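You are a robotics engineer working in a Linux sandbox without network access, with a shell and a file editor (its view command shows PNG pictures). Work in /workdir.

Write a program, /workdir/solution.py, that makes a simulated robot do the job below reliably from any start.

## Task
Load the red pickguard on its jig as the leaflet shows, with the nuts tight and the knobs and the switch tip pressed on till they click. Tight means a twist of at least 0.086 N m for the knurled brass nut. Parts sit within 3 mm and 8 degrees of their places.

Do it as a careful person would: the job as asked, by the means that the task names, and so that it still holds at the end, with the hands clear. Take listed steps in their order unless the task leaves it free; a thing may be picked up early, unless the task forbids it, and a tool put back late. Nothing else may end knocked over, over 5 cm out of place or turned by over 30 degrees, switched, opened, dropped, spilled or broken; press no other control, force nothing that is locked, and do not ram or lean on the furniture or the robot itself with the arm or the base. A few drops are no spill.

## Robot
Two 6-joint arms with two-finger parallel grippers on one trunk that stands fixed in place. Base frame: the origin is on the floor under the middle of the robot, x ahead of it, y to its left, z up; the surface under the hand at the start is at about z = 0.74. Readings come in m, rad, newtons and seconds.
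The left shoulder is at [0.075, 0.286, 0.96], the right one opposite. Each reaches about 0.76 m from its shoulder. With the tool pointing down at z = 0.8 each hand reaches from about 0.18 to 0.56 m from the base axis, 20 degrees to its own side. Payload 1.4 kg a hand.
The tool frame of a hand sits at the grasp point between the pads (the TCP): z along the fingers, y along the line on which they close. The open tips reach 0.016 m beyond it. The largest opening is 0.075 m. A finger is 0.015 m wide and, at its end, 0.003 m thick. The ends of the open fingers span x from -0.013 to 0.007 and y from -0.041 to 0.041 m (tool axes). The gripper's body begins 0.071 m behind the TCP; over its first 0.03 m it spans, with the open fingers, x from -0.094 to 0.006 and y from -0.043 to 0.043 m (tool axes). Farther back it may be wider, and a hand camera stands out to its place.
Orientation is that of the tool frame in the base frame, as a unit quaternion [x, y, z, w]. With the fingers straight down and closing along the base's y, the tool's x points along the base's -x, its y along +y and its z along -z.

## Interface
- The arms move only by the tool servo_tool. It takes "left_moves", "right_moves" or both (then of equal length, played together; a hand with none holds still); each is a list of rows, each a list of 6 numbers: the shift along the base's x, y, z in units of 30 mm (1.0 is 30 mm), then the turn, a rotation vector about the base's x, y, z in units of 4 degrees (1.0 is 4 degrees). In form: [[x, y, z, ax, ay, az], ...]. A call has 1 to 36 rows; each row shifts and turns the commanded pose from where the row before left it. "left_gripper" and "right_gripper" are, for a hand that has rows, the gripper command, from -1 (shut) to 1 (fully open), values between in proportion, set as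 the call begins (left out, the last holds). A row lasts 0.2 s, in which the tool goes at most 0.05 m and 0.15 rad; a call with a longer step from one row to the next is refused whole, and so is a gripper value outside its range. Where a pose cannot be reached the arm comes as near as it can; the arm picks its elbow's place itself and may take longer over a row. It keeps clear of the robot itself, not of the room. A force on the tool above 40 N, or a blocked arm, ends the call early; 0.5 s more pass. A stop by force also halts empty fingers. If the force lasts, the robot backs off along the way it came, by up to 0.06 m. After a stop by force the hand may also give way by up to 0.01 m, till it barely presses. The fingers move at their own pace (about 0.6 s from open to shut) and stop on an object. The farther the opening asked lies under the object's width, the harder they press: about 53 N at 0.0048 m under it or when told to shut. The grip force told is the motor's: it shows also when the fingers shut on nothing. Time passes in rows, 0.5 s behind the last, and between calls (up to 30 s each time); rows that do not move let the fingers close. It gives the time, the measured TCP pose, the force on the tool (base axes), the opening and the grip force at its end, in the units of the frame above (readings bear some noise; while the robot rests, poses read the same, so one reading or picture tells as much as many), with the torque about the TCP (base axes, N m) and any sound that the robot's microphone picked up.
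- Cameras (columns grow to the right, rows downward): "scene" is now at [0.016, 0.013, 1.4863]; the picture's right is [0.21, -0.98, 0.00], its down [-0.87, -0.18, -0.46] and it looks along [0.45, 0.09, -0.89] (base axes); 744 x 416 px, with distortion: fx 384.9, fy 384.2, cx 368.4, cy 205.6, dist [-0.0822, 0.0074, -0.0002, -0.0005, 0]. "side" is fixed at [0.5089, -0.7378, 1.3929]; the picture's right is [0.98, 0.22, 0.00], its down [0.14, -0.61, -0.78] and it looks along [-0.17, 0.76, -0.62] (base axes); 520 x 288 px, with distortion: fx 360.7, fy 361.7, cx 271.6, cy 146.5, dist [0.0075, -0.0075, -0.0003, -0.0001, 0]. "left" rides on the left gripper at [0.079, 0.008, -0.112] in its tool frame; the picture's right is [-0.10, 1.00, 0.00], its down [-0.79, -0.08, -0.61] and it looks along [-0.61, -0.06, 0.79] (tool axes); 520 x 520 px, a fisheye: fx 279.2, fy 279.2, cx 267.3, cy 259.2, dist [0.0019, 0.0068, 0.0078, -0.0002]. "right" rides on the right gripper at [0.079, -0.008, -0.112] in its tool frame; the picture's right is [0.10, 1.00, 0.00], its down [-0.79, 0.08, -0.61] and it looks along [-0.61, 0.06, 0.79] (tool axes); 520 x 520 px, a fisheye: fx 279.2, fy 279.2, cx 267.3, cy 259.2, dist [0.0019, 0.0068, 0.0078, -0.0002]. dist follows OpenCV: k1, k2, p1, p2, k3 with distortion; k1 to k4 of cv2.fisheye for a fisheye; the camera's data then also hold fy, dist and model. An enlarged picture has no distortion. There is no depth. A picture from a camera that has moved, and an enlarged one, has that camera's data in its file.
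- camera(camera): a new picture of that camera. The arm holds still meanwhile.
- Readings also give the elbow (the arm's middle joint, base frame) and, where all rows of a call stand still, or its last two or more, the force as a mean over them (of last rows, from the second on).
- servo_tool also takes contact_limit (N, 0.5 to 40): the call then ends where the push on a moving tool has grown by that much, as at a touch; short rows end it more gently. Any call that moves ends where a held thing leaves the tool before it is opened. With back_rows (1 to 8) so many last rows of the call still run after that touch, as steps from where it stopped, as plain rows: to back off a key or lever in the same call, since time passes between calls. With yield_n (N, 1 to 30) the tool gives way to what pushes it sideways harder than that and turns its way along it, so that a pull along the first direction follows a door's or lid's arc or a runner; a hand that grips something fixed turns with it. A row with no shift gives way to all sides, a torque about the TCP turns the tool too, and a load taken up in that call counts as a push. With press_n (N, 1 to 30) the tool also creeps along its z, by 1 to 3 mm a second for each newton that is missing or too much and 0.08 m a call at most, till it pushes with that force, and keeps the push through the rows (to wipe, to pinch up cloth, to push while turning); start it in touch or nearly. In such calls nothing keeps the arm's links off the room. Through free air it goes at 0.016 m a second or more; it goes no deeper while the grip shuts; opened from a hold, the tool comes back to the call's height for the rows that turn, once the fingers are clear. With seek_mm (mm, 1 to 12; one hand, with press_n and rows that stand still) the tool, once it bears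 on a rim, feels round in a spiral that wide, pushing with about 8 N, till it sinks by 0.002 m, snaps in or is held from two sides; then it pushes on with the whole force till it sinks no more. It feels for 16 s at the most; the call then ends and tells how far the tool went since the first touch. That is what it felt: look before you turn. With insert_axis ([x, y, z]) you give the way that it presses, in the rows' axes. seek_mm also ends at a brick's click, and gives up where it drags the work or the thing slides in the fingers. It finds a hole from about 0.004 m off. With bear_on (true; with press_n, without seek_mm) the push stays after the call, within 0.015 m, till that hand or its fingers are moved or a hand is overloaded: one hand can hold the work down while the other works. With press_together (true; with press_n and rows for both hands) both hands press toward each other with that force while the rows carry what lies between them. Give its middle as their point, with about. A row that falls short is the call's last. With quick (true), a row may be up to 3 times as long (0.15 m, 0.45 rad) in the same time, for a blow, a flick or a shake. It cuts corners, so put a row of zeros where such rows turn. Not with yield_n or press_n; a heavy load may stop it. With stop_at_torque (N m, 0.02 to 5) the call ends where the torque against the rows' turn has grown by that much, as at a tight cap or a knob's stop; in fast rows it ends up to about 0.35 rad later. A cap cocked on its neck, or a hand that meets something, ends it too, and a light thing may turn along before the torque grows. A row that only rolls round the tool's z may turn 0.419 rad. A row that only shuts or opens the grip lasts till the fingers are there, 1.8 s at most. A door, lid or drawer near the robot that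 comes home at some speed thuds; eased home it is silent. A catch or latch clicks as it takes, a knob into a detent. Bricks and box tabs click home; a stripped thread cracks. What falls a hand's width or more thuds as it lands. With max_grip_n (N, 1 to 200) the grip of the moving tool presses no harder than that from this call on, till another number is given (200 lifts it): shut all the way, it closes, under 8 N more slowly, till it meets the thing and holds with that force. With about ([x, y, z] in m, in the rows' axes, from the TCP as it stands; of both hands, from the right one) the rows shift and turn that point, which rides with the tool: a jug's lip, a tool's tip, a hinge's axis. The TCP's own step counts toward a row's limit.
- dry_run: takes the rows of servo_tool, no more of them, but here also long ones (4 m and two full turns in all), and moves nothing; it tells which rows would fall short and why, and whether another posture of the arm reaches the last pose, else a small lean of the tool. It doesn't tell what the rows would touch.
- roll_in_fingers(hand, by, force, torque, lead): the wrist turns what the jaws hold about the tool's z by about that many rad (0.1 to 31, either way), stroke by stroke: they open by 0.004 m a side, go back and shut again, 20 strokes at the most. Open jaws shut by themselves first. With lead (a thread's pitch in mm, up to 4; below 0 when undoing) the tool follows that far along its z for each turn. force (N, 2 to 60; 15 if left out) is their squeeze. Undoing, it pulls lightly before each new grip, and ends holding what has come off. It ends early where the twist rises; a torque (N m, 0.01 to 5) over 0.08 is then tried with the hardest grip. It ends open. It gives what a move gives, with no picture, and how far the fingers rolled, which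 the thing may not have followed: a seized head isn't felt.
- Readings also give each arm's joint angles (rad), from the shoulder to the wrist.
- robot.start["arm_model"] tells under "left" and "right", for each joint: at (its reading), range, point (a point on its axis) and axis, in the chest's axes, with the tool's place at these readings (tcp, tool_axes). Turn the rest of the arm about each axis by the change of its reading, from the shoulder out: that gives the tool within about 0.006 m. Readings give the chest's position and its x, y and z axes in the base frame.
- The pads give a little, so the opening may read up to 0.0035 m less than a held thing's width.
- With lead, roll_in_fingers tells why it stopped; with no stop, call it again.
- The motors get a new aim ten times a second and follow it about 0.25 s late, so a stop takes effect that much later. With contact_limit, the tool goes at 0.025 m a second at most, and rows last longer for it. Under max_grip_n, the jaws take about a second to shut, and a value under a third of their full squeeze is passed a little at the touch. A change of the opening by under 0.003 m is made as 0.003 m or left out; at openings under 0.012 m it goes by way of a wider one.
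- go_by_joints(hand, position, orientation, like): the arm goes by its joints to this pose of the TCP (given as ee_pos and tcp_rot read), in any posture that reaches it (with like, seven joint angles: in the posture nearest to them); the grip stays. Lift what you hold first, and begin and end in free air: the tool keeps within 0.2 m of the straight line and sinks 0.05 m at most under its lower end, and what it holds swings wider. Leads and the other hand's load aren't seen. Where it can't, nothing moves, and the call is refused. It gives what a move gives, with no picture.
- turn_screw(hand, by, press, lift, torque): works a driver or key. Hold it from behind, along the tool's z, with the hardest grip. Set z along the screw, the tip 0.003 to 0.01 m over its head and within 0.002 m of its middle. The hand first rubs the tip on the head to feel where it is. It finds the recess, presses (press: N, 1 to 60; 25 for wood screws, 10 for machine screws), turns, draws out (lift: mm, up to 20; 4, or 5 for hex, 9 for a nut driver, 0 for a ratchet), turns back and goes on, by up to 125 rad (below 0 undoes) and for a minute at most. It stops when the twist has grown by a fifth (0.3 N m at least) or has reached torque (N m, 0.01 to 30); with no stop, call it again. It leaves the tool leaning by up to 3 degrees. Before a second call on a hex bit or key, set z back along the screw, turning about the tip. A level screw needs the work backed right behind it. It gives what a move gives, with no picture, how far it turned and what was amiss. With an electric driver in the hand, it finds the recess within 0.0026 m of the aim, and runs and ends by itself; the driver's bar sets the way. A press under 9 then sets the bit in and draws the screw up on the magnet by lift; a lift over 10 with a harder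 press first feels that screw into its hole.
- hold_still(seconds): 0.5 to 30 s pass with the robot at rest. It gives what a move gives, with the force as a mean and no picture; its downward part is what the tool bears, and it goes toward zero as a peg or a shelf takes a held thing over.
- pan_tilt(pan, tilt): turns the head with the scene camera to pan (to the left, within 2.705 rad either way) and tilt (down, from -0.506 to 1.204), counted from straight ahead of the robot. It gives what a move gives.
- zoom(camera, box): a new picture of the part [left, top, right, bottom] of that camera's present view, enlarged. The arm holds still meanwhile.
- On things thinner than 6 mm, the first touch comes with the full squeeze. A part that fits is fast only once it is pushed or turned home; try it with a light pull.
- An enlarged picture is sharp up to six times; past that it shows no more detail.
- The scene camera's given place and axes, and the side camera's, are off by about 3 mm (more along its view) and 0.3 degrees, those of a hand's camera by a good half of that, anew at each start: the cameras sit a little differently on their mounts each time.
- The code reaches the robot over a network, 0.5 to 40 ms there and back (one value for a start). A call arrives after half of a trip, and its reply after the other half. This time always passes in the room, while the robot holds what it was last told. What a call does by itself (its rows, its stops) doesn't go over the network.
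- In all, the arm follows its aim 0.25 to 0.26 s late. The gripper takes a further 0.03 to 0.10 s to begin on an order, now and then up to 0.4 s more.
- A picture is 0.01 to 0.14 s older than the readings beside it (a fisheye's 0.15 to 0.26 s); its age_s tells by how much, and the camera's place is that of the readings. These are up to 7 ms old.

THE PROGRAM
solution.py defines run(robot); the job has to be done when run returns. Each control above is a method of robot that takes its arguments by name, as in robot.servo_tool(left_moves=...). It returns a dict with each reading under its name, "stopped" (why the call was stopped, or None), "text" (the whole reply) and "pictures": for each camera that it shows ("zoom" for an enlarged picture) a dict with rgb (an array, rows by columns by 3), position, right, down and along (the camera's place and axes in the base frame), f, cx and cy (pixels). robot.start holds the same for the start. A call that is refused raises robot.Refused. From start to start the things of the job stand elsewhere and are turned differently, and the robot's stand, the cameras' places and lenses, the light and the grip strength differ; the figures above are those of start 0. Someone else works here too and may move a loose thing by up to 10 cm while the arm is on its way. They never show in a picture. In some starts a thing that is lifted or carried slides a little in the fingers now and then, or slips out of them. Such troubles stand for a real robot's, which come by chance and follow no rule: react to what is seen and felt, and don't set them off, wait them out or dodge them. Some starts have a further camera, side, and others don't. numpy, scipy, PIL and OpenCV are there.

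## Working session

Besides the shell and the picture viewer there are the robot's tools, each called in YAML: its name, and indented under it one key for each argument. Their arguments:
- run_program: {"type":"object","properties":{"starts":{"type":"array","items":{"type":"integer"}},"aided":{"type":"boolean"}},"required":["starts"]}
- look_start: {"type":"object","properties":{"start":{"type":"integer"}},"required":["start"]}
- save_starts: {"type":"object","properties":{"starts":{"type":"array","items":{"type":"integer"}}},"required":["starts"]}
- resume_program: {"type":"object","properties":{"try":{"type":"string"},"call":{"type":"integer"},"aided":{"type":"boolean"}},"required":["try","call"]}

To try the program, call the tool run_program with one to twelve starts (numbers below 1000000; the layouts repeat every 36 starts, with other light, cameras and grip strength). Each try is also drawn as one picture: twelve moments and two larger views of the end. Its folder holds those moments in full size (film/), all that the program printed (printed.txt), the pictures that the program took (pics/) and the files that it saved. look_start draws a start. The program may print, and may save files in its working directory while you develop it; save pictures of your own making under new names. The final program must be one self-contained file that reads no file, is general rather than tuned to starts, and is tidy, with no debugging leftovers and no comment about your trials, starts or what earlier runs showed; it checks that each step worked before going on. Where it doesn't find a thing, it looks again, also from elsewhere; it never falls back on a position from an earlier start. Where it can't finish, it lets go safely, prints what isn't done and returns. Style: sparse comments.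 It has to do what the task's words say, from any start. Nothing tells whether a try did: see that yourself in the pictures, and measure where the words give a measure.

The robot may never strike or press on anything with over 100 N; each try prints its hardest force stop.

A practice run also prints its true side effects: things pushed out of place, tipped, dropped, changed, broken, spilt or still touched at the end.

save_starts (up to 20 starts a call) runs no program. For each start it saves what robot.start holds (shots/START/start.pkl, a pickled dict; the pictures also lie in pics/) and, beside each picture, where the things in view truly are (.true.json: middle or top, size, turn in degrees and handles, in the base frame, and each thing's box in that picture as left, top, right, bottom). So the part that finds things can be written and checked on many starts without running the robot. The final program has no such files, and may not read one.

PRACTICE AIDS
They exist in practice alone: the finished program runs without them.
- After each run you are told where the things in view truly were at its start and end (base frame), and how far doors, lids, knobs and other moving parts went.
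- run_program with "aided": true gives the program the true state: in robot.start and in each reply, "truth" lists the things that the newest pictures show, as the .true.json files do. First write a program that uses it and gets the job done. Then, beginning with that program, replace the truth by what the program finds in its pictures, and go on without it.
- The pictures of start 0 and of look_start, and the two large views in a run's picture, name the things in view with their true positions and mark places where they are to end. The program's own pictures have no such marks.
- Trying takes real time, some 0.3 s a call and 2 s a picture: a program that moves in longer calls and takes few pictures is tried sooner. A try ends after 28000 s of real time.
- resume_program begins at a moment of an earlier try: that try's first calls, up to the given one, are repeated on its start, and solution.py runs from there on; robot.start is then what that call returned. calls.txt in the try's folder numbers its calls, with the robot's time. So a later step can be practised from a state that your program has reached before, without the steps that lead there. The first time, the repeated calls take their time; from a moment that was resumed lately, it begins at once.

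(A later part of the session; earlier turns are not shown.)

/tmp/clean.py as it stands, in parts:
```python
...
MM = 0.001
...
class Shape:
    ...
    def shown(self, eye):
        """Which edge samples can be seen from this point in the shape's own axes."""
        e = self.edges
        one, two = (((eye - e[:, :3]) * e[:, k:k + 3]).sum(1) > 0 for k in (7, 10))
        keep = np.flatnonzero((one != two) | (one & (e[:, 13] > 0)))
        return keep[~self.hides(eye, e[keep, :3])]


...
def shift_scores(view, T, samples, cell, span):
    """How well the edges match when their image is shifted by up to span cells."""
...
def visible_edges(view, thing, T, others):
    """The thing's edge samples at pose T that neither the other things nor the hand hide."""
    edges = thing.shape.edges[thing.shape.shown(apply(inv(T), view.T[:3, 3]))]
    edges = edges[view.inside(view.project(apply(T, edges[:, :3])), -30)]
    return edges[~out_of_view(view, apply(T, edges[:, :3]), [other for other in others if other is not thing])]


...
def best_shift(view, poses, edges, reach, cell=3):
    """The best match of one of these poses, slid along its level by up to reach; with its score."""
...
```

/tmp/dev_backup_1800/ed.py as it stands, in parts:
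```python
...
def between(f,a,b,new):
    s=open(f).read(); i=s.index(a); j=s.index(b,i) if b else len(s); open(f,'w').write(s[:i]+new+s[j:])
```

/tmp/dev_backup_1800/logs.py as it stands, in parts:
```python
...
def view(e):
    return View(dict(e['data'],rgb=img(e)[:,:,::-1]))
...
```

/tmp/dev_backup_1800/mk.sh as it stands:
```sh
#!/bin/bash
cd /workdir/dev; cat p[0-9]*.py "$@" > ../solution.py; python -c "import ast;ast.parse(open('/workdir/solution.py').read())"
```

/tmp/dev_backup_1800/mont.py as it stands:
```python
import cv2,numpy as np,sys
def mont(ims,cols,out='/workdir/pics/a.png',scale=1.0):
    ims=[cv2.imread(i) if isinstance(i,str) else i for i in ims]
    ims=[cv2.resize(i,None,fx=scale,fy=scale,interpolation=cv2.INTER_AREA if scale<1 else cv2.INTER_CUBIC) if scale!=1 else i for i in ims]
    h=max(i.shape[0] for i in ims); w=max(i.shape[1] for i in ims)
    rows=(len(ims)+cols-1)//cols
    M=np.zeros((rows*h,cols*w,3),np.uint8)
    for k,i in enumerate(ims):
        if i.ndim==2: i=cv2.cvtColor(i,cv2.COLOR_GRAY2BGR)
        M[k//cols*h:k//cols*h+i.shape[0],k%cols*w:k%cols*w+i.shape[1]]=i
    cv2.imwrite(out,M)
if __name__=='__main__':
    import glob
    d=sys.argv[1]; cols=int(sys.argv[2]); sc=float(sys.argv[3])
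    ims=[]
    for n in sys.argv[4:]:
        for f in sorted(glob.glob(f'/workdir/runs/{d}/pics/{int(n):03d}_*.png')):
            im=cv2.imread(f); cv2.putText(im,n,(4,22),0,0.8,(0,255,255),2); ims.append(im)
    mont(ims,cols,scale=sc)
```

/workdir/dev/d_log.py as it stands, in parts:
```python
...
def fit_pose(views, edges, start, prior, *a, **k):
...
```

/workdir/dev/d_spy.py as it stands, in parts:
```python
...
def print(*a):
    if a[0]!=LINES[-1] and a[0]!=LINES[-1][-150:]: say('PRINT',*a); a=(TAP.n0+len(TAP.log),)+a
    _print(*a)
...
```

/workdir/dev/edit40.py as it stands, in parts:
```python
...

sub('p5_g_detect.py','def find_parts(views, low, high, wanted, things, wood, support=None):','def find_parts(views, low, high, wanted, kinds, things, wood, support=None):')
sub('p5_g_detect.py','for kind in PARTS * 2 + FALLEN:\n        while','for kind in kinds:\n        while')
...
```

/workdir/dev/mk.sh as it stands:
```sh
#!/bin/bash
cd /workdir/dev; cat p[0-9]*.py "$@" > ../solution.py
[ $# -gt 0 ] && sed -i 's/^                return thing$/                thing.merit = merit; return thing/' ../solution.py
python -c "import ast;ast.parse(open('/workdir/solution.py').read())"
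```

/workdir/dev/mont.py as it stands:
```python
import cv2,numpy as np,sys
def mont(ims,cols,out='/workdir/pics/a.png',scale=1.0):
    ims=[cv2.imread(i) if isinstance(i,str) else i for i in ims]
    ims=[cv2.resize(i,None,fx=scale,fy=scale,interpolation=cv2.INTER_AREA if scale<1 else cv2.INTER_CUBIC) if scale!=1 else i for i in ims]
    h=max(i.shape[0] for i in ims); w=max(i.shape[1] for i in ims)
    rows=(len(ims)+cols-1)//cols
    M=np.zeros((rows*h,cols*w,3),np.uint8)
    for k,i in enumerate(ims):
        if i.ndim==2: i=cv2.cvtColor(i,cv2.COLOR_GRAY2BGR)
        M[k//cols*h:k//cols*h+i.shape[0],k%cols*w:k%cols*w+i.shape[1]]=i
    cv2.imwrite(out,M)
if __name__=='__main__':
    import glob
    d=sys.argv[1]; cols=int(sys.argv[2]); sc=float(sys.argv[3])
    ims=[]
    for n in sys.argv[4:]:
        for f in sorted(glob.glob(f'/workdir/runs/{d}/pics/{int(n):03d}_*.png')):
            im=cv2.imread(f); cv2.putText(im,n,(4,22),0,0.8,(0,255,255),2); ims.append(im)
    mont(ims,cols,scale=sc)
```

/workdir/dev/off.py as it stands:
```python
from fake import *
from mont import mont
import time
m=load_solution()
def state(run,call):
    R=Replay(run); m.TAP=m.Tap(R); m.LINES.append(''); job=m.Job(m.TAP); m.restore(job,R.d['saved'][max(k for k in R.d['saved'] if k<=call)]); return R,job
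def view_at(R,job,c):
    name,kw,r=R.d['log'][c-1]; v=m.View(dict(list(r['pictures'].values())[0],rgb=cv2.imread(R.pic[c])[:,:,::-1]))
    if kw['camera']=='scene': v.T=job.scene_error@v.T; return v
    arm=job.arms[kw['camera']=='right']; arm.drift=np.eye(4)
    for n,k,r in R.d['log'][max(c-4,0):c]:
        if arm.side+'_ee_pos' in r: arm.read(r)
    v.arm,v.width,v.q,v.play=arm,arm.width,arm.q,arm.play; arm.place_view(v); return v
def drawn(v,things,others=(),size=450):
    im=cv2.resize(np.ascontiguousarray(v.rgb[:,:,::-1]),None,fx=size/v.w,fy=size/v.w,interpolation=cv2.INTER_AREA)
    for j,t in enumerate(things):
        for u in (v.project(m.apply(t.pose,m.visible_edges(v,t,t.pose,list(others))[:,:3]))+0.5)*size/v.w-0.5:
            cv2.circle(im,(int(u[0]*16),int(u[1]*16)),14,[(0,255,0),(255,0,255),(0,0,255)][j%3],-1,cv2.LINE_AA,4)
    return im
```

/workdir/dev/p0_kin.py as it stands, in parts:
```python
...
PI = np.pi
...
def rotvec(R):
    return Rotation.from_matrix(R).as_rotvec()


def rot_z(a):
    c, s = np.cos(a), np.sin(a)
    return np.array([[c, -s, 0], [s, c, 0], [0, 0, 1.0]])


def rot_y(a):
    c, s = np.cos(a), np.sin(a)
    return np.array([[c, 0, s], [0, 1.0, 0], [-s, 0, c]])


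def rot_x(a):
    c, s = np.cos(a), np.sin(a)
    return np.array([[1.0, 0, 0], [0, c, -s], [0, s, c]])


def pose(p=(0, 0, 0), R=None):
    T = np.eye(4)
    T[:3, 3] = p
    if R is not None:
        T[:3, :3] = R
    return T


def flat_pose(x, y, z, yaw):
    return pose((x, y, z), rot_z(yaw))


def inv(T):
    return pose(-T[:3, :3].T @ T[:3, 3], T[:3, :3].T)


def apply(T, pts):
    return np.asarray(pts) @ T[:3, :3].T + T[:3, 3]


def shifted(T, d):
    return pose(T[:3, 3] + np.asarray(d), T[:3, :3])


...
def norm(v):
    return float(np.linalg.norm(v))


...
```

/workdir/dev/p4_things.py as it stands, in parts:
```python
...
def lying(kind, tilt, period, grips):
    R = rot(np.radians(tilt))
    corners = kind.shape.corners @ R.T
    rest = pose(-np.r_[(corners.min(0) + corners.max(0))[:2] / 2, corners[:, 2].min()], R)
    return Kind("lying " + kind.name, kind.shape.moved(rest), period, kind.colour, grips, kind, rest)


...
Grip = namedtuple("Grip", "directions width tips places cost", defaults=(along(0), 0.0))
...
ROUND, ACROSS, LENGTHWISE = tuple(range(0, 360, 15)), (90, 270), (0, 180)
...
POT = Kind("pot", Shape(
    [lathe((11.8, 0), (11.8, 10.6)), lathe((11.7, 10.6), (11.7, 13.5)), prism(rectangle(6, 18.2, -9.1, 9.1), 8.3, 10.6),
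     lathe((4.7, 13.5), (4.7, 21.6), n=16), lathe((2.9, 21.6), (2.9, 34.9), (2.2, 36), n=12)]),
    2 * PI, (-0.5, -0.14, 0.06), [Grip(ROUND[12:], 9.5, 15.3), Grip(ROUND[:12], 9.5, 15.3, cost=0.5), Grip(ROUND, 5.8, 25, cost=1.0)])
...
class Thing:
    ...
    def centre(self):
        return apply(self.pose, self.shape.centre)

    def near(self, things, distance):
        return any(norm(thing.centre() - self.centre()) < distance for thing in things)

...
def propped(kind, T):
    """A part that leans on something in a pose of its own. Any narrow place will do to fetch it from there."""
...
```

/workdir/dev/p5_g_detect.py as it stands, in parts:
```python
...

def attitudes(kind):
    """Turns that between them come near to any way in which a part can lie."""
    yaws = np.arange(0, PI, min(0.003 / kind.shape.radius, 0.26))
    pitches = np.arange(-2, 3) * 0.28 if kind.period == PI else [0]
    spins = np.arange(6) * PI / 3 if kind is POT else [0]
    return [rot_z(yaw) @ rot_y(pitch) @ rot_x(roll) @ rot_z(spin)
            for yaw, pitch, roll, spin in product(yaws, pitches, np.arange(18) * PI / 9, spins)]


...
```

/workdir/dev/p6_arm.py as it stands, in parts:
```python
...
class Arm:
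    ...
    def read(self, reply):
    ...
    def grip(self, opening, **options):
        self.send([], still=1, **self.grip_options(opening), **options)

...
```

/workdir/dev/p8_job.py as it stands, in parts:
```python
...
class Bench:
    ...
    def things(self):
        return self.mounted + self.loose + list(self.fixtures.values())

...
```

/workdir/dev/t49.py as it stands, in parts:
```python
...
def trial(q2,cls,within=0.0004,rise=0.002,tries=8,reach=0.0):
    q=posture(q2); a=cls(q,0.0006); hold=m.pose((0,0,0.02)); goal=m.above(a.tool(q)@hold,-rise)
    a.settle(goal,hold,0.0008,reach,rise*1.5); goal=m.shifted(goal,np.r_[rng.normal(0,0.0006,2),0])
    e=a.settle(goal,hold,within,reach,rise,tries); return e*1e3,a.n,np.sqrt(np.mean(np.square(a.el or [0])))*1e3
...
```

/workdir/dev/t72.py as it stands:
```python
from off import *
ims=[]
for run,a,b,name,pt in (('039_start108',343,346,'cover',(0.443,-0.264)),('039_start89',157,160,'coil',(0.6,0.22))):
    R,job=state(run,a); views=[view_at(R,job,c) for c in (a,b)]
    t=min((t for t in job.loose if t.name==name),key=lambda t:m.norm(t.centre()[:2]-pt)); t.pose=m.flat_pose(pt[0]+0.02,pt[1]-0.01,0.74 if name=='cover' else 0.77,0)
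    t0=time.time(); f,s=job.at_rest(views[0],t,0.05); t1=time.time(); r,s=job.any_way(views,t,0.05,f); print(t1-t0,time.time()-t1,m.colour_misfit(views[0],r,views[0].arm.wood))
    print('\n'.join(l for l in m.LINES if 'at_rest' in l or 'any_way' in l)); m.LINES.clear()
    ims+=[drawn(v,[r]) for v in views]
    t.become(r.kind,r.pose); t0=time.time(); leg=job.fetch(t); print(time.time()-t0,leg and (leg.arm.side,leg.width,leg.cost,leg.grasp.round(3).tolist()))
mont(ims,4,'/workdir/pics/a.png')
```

View /workdir/pics/a.png

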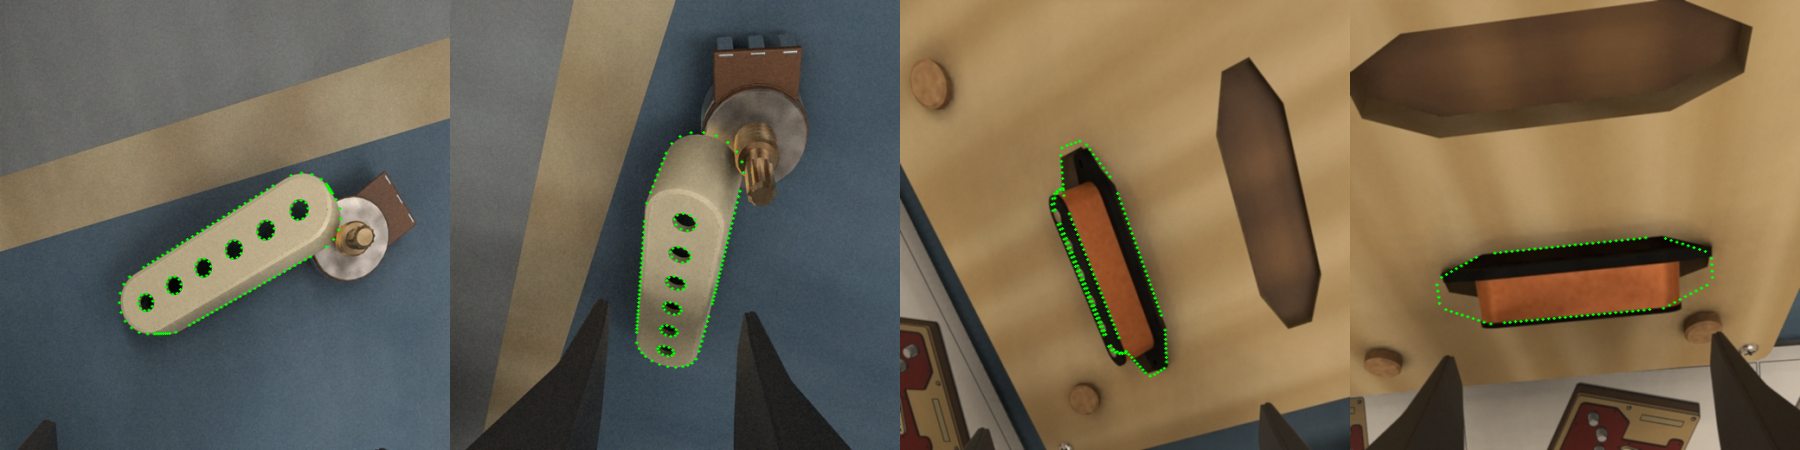

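```bash
cd /workdir/dev; cat > t73.py <<'E'
from off import *
R,job=state('039_start89',157); views=[view_at(R,job,c) for c in (157,160)]
t=min((t for t in job.loose if t.name=='coil'),key=lambda t:m.norm(t.centre()[:2]-(0.6,0.22)))
others=[o for o in job.things() if o is not t]
kind=m.COIL; trial=m.Thing(kind,np.eye(4))
def edges(view,T): return m.visible_edges(view,trial,T,others)
def edges2(view,T): return m.visible_edges(view,trial,T,[o for o in others if o.kind is not m.JIG])
seat=job.jig.pose@m.flat_pose(0.082,0.034,0,np.pi/2); print(seat[:3,3])
out=[]
for roll in np.arange(-180,180,15):
  best=None
  for dz in (-0.004,0,0.004,0.008):
   for dy in (-0.004,0,0.004):
    Rm=seat[:3,:3]@m.rot_x(np.radians(roll)); c=np.array([0.605,0.2215,0.772+dz])+seat[:3,1]*dy
    T=m.pose(c-Rm@kind.shape.centre,Rm)
    f=m.fit_pose(views,edges,T,T,[0.005]*3+[0.1]*3,(12,8,5,3,2.5))
    if best is None or f.support>best.support: best=f
  print(roll,round(best.support,2),best.count,(m.apply(best.pose,kind.shape.centre)*1000).round(1),np.degrees(np.arccos(best.pose[2,2])).round(), round(m.apply(best.pose,kind.shape.corners)[:,2].min(),4)); out.append(best)
out.sort(key=lambda f:-f.support)
mont([drawn(v,[m.Thing(kind,f.pose)],others) for f in out[:2] for v in views],4,'/workdir/pics/a.png')
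E
timeout 500 python t73.py
```

```text
[0.6 0.2 0.8]
-180 0.49 192 [605.3 220.3 762.8] 174.0 0.7531
-165 0.5 192 [605.1 220.3 762.7] 173.0 0.7529
-150 0.66 107 [603.7 220.5 765.1] 141.0 0.7537
-135 0.53 136 [602.7 220.5 765. ] 136.0 0.7538
-120 0.47 137 [599.5 220.7 766.3] 123.0 0.7556
-105 0.38 324 [605.1 220.2 773.2] 115.0 0.7632
-90 0.35 348 [604.1 220.6 773.1] 105.0 0.7641
-75 0.34 361 [606.6 220.8 770.9] 91.0 0.7604
-60 0.34 264 [602.3 220.8 766.9] 56.0 0.7532
-45 0.37 419 [610.8 221.  775.1] 45.0 0.7613
-30 0.32 370 [608.3 221.  774.7] 30.0 0.7616
-15 0.29 426 [601.  220.5 779.3] 21.0 0.767
0 0.34 280 [605.6 220.9 768.5] 6.0 0.7584
15 0.37 419 [609.2 221.  773.6] 26.0 0.7608
30 0.71 370 [608.9 221.  775.6] 48.0 0.7618
45 0.72 370 [608.9 221.  775.6] 48.0 0.7618
60 0.71 370 [608.9 221.  775.6] 48.0 0.7618
75 0.71 370 [608.9 221.  775.6] 48.0 0.7618
90 0.44 335 [607.4 221.3 777.8] 108.0 0.7684
105 0.45 297 [608.1 221.3 776.2] 114.0 0.7657
120 0.52 212 [609.9 220.9 773.4] 122.0 0.7627
135 0.51 263 [609.  220.1 773.4] 126.0 0.7625
150 0.47 192 [604.7 221.6 773.1] 150.0 0.7619
165 0.49 191 [609.1 221.4 770.7] 142.0 0.7594
```

View /workdir/pics/a.png

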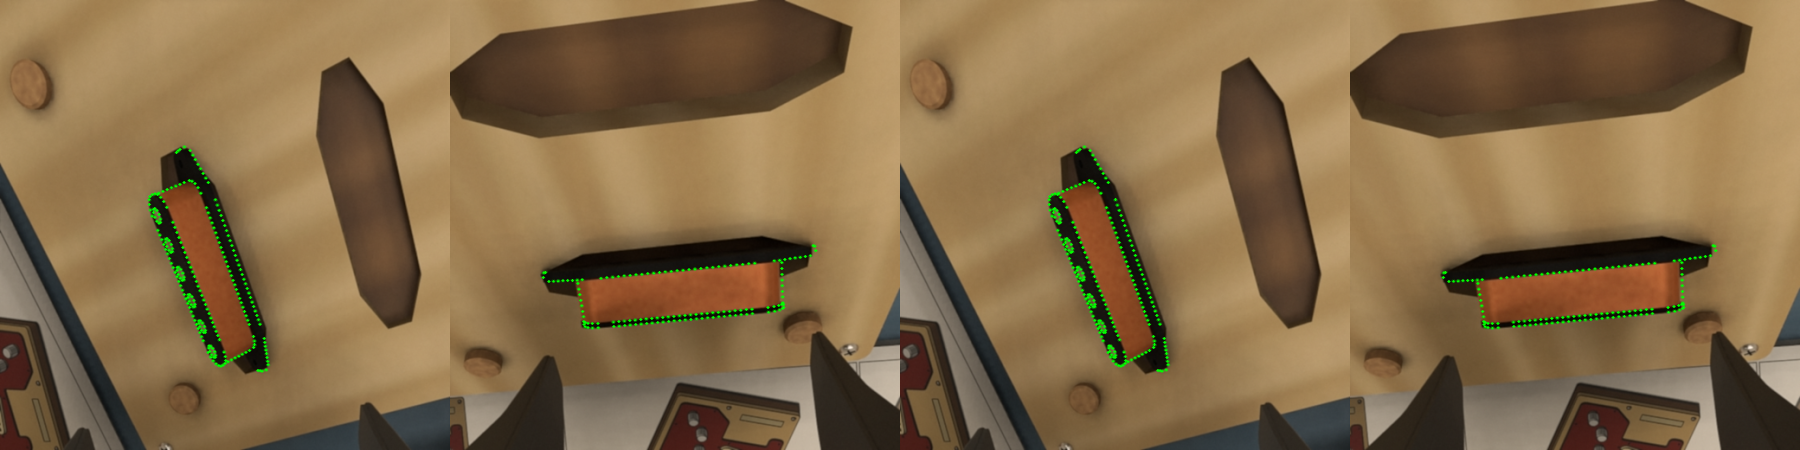

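```bash
cd /workdir/dev; python - <<'E'
from ed import *
s=open('p5_g_detect.py').read()
i=s.index('def attitudes(kind)')
s=s[:i]+'''def attitudes(kind, roll):
    """Turns that between them come near to any way in which a part that has rolled so far can lie."""
    yaws = np.arange(0, PI, min(0.003 / kind.shape.radius, 0.26))
    pitches = np.arange(-2, 3) * 0.28 if kind.period == PI else [0]
    spins = np.arange(6) * PI / 3 if kind is POT else [0]
    return [rot_z(yaw) @ rot_y(pitch) @ rot_x(roll) @ rot_z(spin) for yaw, pitch, spin in product(yaws, pitches, spins)]


def find_any_way(views, kind, point, levels, reach, others):
    """A part that may lie any way round near a point, on one of these levels, from a picture from above and one from aside."""
    trial, (first, second), middle, fits = Thing(kind, np.eye(4)), views, kind.shape.centre, []
    twins, rolls = [other for other in others if other.name == kind.name], np.arange(18) * PI / 9

    def outline(view, T):
        return kind.shape.edges[kind.shape.shown(apply(inv(T), view.T[:3, 3]))][::2]

    def fitted(T, reaches=(12, 8, 5, 3)):
        return fit_pose(views, lambda view, T: visible_edges(view, trial, T, others), T, T, [0.005] * 3 + [0.15] * 3, reaches)

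    def best(count):
        return [fit.pose for fit in sorted(fits, key=lambda fit: -fit.support * min(fit.count, 2 * len(outline(first, fit.pose))))[:count]]

    for level, roll in product(levels, rolls):
        starts = []
        for R in attitudes(kind, roll):
            T = pose(np.r_[(point - R @ middle)[:2], level - (kind.shape.corners @ R[2]).min()], R)
            score, trial.pose = best_shift(first, [T], outline, reach, 4)
            if score > 0 and not trial.near(twins, 0.012):
                starts.append((score, trial.pose))
        for _, T in sorted(starts, key=lambda pair: -pair[0])[:6]:
            ray = apply(T, middle) - first.T[:3, 3]
            deeper = [shifted(T, dz * ray / ray[2]) for dz in np.arange(-0.012, 0.022, 0.003)]
            fits.append(fitted(max(deeper, key=lambda T: shift_scores(second, T, outline(second, T), 4, 1).max())))
    fits += [fitted(T @ pose(middle, rot_x(roll)) @ pose(-middle)) for T in best(1) for roll in rolls]
    fits = [fitted(T, (8, 5, 3, 2.5)) for T in best(12)]
    return [propped(kind, T) for T in best(3)]
'''
open('p5_g_detect.py','w').write(s)
E
./mk.sh d_log.py d_spy.py d_main.py; timeout 500 python t72.py 2>&1 | cut -c1-300
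```

```text
1.09423828125 9.199551582336426 0.04407484962864272
0 0    at_rest (0) cover [443.4, -264.2, 749.3] tilt 0 sup 0.56
0 0    at_rest (0) cover [443.3, -264.2, 750.8] tilt 0 sup 0.54
0 0    any_way (0) PROPPED cover [441.5, -262.8, 759.1] tilt 16 sup 0.74
2.0182747840881348 ('right', np.float64(0.021868105806012842), np.float64(2.5857264412875036), [[-0.966, -0.259, 0.0, 0.001], [-0.259, 0.966, 0.0, 0.0], [0.0, 0.0, -1.0, 0.023], [0.0, 0.0, 0.0, 1.0]])
1.4633619785308838 17.021175622940063 6.485609865960567
0 0    at_rest (0) lying lying coil [601.9, 222.5, 779.1] tilt 0 sup 0.47
0 0    at_rest (0) lying lying coil [604.2, 221.4, 770.6] tilt 0 sup 0.39
0 0    any_way (0) PROPPED coil [607.7, 221.0, 774.3] tilt 48 sup 0.72
1.0290718078613281 ('left', np.float64(0.00999487522368727), np.float64(2.7791286122756014), [[0.24, -0.966, 0.097, 0.005], [-0.896, -0.259, -0.362, 0.005], [0.375, 0.0, -0.927, 0.035], [0.0, 0.0, 0.0, 1.0]])
```

View /workdir/pics/a.png

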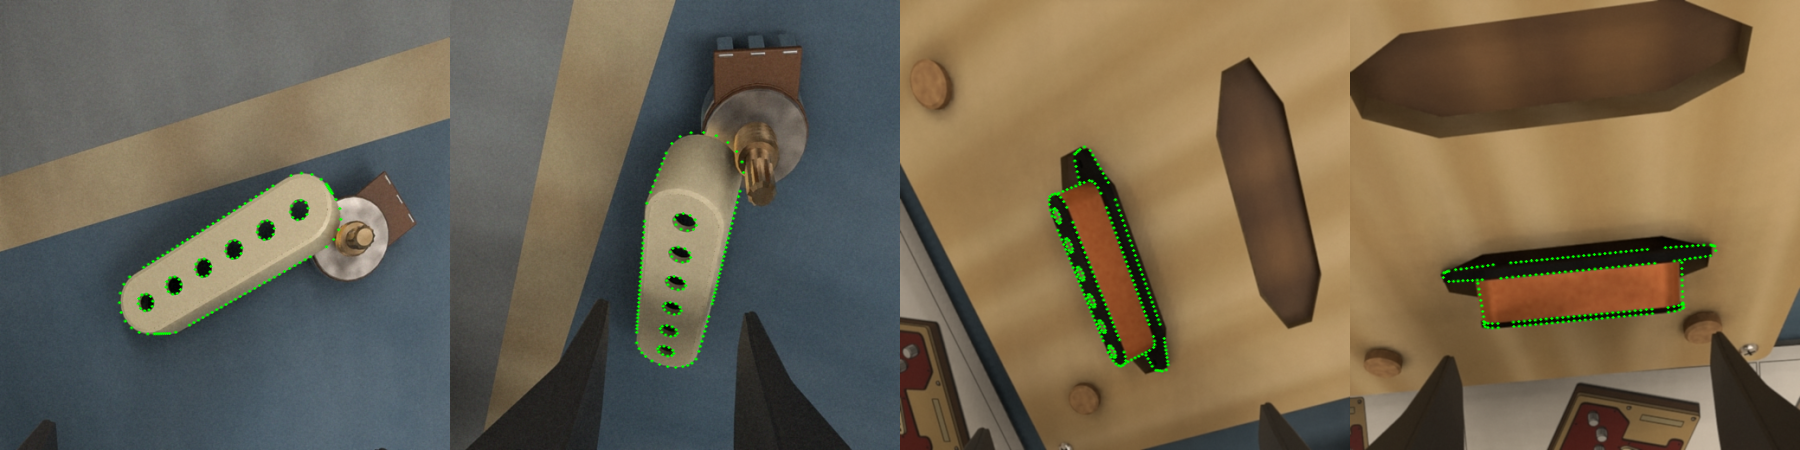

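```bash
cd /workdir/dev; python - <<'E'
from ed import *
between('p4_things.py','def propped(kind, T):','FINGER_SIDE = np','''def propped(kind, T):
    """A part that leans on something in a pose of its own. Any narrow place that is no wedge will do to fetch it from there."""
    tilted, grips = lying(kind, np.degrees(rotvec(T[:3, :3])), 2 * PI, []), []
    pts, top = tilted.shape.edges[:, :3] / MM, 2 * tilted.shape.centre[2] / MM
    for tips in np.linspace(0.6, max(top - 6, 0.6), 7):
        options = []
        for direction, offset in product(ROUND, (0, -5, 5)):
            turn = rot_z(np.radians(direction))
            ahead, aside, height = (pts @ turn).T
            band, upper = (ahead[(height > tips + rise) & (np.abs(aside - offset) < 7)] for rise in (0, 3))
            if len(upper) > 3 and 8 < np.ptp(band) < 71:
                cost = 2 + 0.015 * (np.ptp(band) + abs(tips - 0.3 * top) + 2 * abs(offset)) + 0.3 * (np.ptp(band) - np.ptp(upper))
                options.append(Grip([direction], np.ptp(band), tips, [turn[:2, :2] @ [(band.min() + band.max()) / 2, offset]], cost))
        grips += sorted(options, key=lambda grip: grip.cost)[:14]
    return Thing(tilted._replace(name=kind.name, grips=grips, upright=None), T @ inv(tilted.rest))


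''')
E
grep -n "FINGER_SIDE = " p4_things.py; cat ed.py; ./mk.sh d_log.py d_spy.py d_main.py; timeout 500 python t72.py 2>&1 | cut -c1-300
```

```text
166:FINGER_SIDE = np.array([[7, 16], [-3, 16], [-55, -36], [-94, -48], [-94, -71], [7, -71]], float)
def sub(f,a,b):
    s=open(f).read(); assert s.count(a)==1,(f,a,s.count(a)); open(f,'w').write(s.replace(a,b))
def between(f,a,b,new):
    s=open(f).read(); i=s.index(a); j=s.index(b,i) if b else len(s); open(f,'w').write(s[:i]+new+s[j:])
1.1634323596954346 14.295570611953735 0.04407484962864272
0 0    at_rest (0) cover [443.4, -264.2, 749.3] tilt 0 sup 0.56
0 0    at_rest (0) cover [443.3, -264.2, 750.8] tilt 0 sup 0.54
0 0    any_way (0) PROPPED cover [441.5, -262.8, 759.1] tilt 16 sup 0.74
4.437844753265381 ('right', np.float64(0.01836959082265337), np.float64(2.45144939214941), [[-0.966, -0.259, 0.0, 0.001], [-0.259, 0.966, 0.0, -0.001], [0.0, 0.0, -1.0, 0.029], [0.0, 0.0, 0.0, 1.0]])
1.5668702125549316 17.274269580841064 6.485609865960567
0 0    at_rest (0) lying lying coil [601.9, 222.5, 779.1] tilt 0 sup 0.47
0 0    at_rest (0) lying lying coil [604.2, 221.4, 770.6] tilt 0 sup 0.39
0 0    any_way (0) PROPPED coil [607.7, 221.0, 774.3] tilt 48 sup 0.72
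0.8623464107513428 ('left', np.float64(0.029373929357951925), np.float64(2.686830445142984), [[0.224, -0.966, 0.129, -0.001], [-0.837, -0.259, -0.483, 0.002], [0.5, 0.0, -0.866, 0.025], [0.0, 0.0, 0.0, 1.0]])
```

```bash
cd /workdir/dev; cat smoke.py | head -60; cat d_main.py; cat d_spy.py | cut -c1-220; cat e_guard.py | head -30
```

```text
# ideal kinematic robot, vision switched off: checks the code paths and the planner on true layouts
from fake import *
import time,os
from t2 import truth
from scipy.spatial.transform import Rotation
m=load_solution()
class R:
    fake=True
    class Refused(Exception): pass
    def __init__(s,st):
        s.start=pickle.load(open(f'../shots/{st}/start.pkl','rb')); s.t=0; s.w={k:0.075 for k in m.SIDES}; s.tw=0; s.turn=0
        s.T={k:m.pose(s.start[k+'_ee_pos'],Rotation.from_quat(s.start[k+'_tcp_rot']).as_matrix()) for k in m.SIDES}
    def reply(s):
        r=dict(time=s.t,stopped=None,text='',pictures={},heard='snap')
        for k in m.SIDES:
            q=m.ik(k,s.T[k]); assert np.isfinite(q).all()
            j=q*([-1,1,1,1,1,1] if k=='left' else [1,1,1,1,-1,-1])+[0,0,0,0,np.pi/2,0]
            r.update({k+'_joint angles':np.insert(j,2,0),k+'_ee_pos':s.T[k][:3,3].copy(),k+'_tcp_rot':Rotation.from_matrix(s.T[k][:3,:3]).as_quat(),k+'_width':s.w[k],k+'_moment':[0,0,max(0,s.turn-36)*0.19],k+'_ft_force':[0,0,0]})
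        return r
    def go_by_joints(s,hand,position,orientation): s.t+=0.7; s.T[hand]=m.pose(position,Rotation.from_quat(orientation).as_matrix()); return s.reply()
    def servo_tool(s,**kw):
        for k in m.SIDES:
            if k+'_gripper' in kw: s.w[k]=(kw[k+'_gripper']+1)*0.0375 or s.width; s.t+=0.5
            for row in kw.get(k+'_moves',[]):
                assert m.norm(row[:3])*.03<=.05 and m.norm(row[3:])*np.radians(4)<=.15
                s.T[k]=m.pose(s.T[k][:3,3]+np.array(row[:3])*.03,m.rot(np.radians(4)*np.array(row[3:]))@s.T[k][:3,:3]); s.t+=0.2
                if s.w[k]==0.015 and s.screw: s.turn-=row[5]*np.radians(4)
        s.t+=0.5; return s.reply()
K={'coil':m.COIL,'cover':m.COVER,'potentiometer':m.POT,'switch':m.SWITCH,'nut':m.NUT,'knob':m.KNOB,'pickguard':m.GUARD}
def layout(job,st):
    TR=truth(st); g=[t for t in TR if 'guard' in t['name']][0]
    job.jig=m.Thing(m.JIG,m.flat_pose(g['centre'][0],g['centre'][1]-0.24,m.JIG_TOP,0)); job.mounted=[job.jig]
    if os.path.exists(f'lay/{st}.pkl'): D=pickle.load(open(f'lay/{st}.pkl','rb')); job.jig.pose=D['J']
    KN={k.name:k for k in m.KINDS}; job.scene_error=np.eye(4); J=job.jig.pose; job.lay_out(J)
    for t in TR:
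        k=K.get(t['name'].split()[-1])
        if k is None: continue
        T=m.flat_pose(*t['centre'][:2],t['foot_top_z'][0],np.radians(t['yaw']+(90 if k is m.GUARD else 0)))
        if k is m.POT: T=T@m.pose((-0.003,0,0))
        job.loose.append(m.Thing(k,T))
        if k is m.GUARD: job.fixtures['stand']=m.Thing(m.STAND,T)
    job.fixtures['leaflet']=m.Thing(m.LEAFLET,J@m.pose((0.16,0,-0.03))); job.fixtures['bar']=m.Thing(m.BAR,J@m.flat_pose(-0.17,-0.235,-0.03,np.pi/2))
    rng=np.random.default_rng(st)
    if os.path.exists(f'lay/{st}.pkl'):
        job.loose=[m.Thing(KN[n],T) for n,T in D['loose']]; job.fixtures={n:m.Thing(KN[n],T) for n,T in D['fix'].items()}
    for name in job.missing():
        k=m.LYING_TIP if 'tip' in name else [k for k in m.PARTS if k.name==name][0]; rel=job.relief()
        while 1:
            p=np.r_[rng.uniform(J[:2,3]+[-0.2,-0.37],J[:2,3]+[0.15,-0.13]),m.TABLE]
            if rel.height(p[None],22)[0]<0.742 and p[0]>0.2: break
        job.loose.append(m.Thing(k,m.flat_pose(*p,rng.uniform(0,6.28))))
    job.wide=m.View(job.robot.start['pictures']['scene'])
def sight(s,arm,point,radius,target=None,wide=False):
    s.robot._r.t+=1
    if s.load: s.load.pose=arm.tool()@s.hold
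    v=m.copy(arm.first_view); v.T=v.tool=arm.tool(); v.T=v.T@arm.mount; v.width=arm.width; v.held=m.Fit(0,1,0,0); return v
m.Job.sight=sight; m.Job.see_loose=lambda *a:None; m.Job.see_held=lambda *a:None; m.Job.refit=lambda *a:None
m.Arm.picture=lambda s,*a:None; m.Arm.friction=lambda s,q:np.zeros(6); m.fit_thing=lambda v,t,*a:m.Fit(t.pose,0.8,100,None)
m.TAPQ=1; m.STIFFNESS=m.STIFFNESS*1e6; m.Arm.touch=lambda *a:True; m.Job.survey=m.Job.look_round=lambda s,*a:None
_p=m.Job.pick
_run=run
def run(robot): harness(robot,_run)
spy(Arm,'calibrate',lambda s,r,*a:'%.2f %s'%(r,(s.model*1000).round(0).astype(int).tolist() if len(a[0])>7 else ''))
spy(Arm,'settle',lambda s,r,T,hold=np.eye(4),*a,**k:'err %s at %s'%(mm(r),dd(T,s.tool()@hold)))
spy(Arm,'move',lambda s,r,T,*a,**k:dd(T,s.tool()))
spy(Arm,'grip',lambda s,r,*a,**k:mm(s.width))
spy(Arm,'swing',lambda s,r,T,axis,angle,force=0,*a,**k:'%s %.2f twist %.2f w %s %s'%(r,angle,s.twist,mm(s.width),dd(turned(T,angle,axis),s.tool())))
spy(Arm,'steady_twist',lambda s,r:'%.3f'%r)
spy(Job,'descend',lambda s,r,arm,level,f:'f %s above %s z %s F %s %s'%(f,mm((arm.tool()@s.hold)[2,3]-level),mm((arm.tool()@s.hold)[2,3]-JIG_TOP),TAP.log[-1][2].get(arm.side+'_ft_force'),arm.heard))
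_feel=Arm.feel
def feel(s,goal,hold,*a,**k):
    st=Arm.step; T=[]
    def step(s,*a): st(s,*a); T.append('%.1f,%.1f,%.1f'%tuple(((s.tool()@hold)-goal)[:3,3]*1000))
    Arm.step=step
    try: r=_feel(s,goal,hold,*a,**k)
    finally: Arm.step=st
    if a[-1]!=1: say('   feel',r,' '.join(T),dd(goal,s.tool()@hold).split('] ')[1]); return r
Arm.feel=feel
spy(Job,'sight',lambda s,r,arm,p,*a,**k:('part-point %s'%mm(s.load.pose[:3,3]-p)+' %.1f'%np.degrees(wrap(yaw_of(s.load.pose),PI/18)) if s.load.kind is not GUARD else 'guard '+dd(s.jig.pose,s.load.pose)) if s.load else ''
def listing(s): return ' '.join('%s(%.0f,%.0f,%.0f|%.0f)'%(t.kind.name[:7],*t.pose[:3,3]*1000,np.degrees(yaw_of(t.pose))) for t in s.loose+list(s.fixtures.values()))+' MISSING %s'%s.missing()
spy(Job,'survey',lambda s,r:'jig %s '%mm(s.jig.pose[:3,3])+listing(s))
spy(Job,'look_round',lambda s,r,*a:listing(s))
spy(Job,'inspect',lambda s,r,t,*a:'%s %s %.0f'%(t.kind.name,mm(t.pose[:3,3]),np.degrees(yaw_of(t.pose))))
spy(Job,'slide',lambda s,r,t:'SLID')
spy(Job,'stand_up',lambda s,r,*a:'STOOD')
spy(Job,'put_aside',lambda s,r,*a:'ASIDE')
spy(Job,'resume',lambda s,r,*a:'RESUMED')
spy(Job,'check_seated',lambda s,r:'SEATED %s %s'%(s.mounted[-1].name,dd(s.mounted[-1].seat,s.mounted[-1].pose)))
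_pick=Job.grasp
def pick(s,leg,thing):
    say('PICK',thing.kind.name,leg.arm.side,mm(thing.pose[:3,3]),'w',mm(leg.width),'lean %.0f'%np.degrees(np.arcsin(-leg.grasp[2,0])),'final' if leg.final else 'via %s'%mm(leg.goal[:2,3])); return _pick(s,leg,thing)
Job.grasp=pick
_do=Job.do
def do(s,step):
    snapshot(s); say('STEP',len(s.mounted),step.kind.name)
    try: return _do(s,step)
    except Exception as e: say('FAILED',repr(e)); raise
Job.do=do
_print=print
def print(*a):
    if a[0]!=LINES[-1] and a[0]!=LINES[-1][-150:]: say('PRINT',*a); a=(TAP.n0+len(TAP.log),)+a
    _print(*a)
_bear=Arm.bear
def bear(s,path,forces,point,*a):
    import sys; r=_bear(s,path,forces,point,*a)
    if sys._getframe(1).f_code.co_name=='slide': say('   bear',r,'%.1f'%np.max(forces),mm(apply(s.tool(),point)),TAP.log[-1][2].get(s.side+'_ft_force'))
    return r
Arm.bear=bear
spy(Arm,'touch',lambda s,r,goal,hold:'%s %s'%(r,dd(goal,s.tool()@hold)))
spy(Arm,'find_fingers',lambda s,r,v:s.tips_seen is not None and mm(s.tips_seen-FINGERTIP))
_gauge=Job.gauge
def gauge(s,arm,*a): h=s.hold; _gauge(s,arm,*a); say('   gauge',mm(s.hold[:3,3]-h[:3,3]))
Job.gauge=gauge
_held=Job.see_held
def held(s,view,wide=False):
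    h=s.hold; QUIET.add('see_held')
    f=_held(s,view,wide); F=pose((0,0,0.01)); say('   see_held sup %.2f n %d'%(f.support,f.count),dd(np.eye(4),inv(F)@s.hold@inv(h)@F))
    MARKS.append((view.call,'see_held',view.project(apply(s.load.pose,visible_edges(view,s.load,s.load.pose,s.things())[:,:3])).astype(np.float32))); return f
Job.see_held=held
def tell(t): return '%s%s %s tilt %.0f'%('PROPPED ' if t.is_propped() else '',t.kind.name,mm(t.centre()),np.degrees(np.arccos(t.kind.rest[2,2])) if t.is_propped() else 0)
spy(Job,'any_way',lambda s,r,*a:'%s sup %.2f'%(tell(r[0]),r[1]))
spy(Job,'at_rest',lambda s,r,*a:'%s sup %.2f'%(tell(r[0]),r[1]))
spy(Job,'find_guard',lambda s,r,*a:[(mm(t.pose[:3,3]),np.degrees(rotvec(t.pose[:3,:3])).round(1).tolist()) for t in s.loose if t.kind is GUARD])
def main(robot):
    job=Job(robot)
    for arm in job.arms: arm.follow(eased(arm.q, PARKED[arm.side], arm.side))
    job.find_jig(); job.survey(); arm=job.arms[0]; job.calibrate(arm)
    guard=[t for t in job.loose if t.kind is GUARD][0]; home=guard.pose.copy()
    V=[(87,-3,-78,0),(90,-3,-76.5,0),(88,-3,-75,22),(88,-7,-76.5,22),(88,-7,-75,32),(88,-7,-78,0),(268,-7,-74.5,0),(268,-7,-74.5,-12),(88,-7,-76,12),(88,-5,-75,42)]
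    for d,tips,x,lean in V:
        G=finger_pose(np.r_[x,87.5,tips]*MM,np.radians(d),np.radians(lean))
        c=ease(arm,(guard.pose@G)[None],0.039,job.relief(guard,job.fixtures['stand']))[0]
        if not np.isfinite(c): say('RES',d,tips,x,lean,'infeasible'); continue
        leg=Leg(arm,G,0.0255,0,home,True); out=[]
        try:
            if not job.grasp(leg,guard) and not job.grasp(leg,guard): say('RES not planned'); continue
            h0=job.hold.copy(); w=arm.width; T0=arm.tool(); F=pose((0,0,0.01))
            def look():
                view=arm.picture(apply(arm.tool()@job.hold,guard.shape.centre),guard.shape.radius+0.008)
                base=job.hold; best=None
                for p in (0,0.08,0.16):
                    job.hold=F@pose(R=rot([0,p,0]))@inv(F)@base; f=_held(job,view,False)
                    f=_held(job,view,True)
                    if best is None or f.support>best[0]+0.03: best=(f.support,job.hold)
                job.hold=best[1]; out.append('%.2f %s'%(best[0],dd(np.eye(4),inv(F)@job.hold@inv(h0)@F)))
            arm.move(above(T0,HOVER),still=2); look()
            for k in range(2):
                job.travel(arm,shifted(T0,[0.0,-0.03,0.11])); job.travel(arm,above(T0,0.05))
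            look()
            say('RES',d,tips,x,lean,'w',mm(w),' | '.join(out))
            job.set_down(arm,home)
        except Failed as e:
            say('RES',d,tips,x,lean,'failed',e); job.free_hand(); job.survey(); guard=[t for t in job.loose if t.kind is GUARD][0]
```

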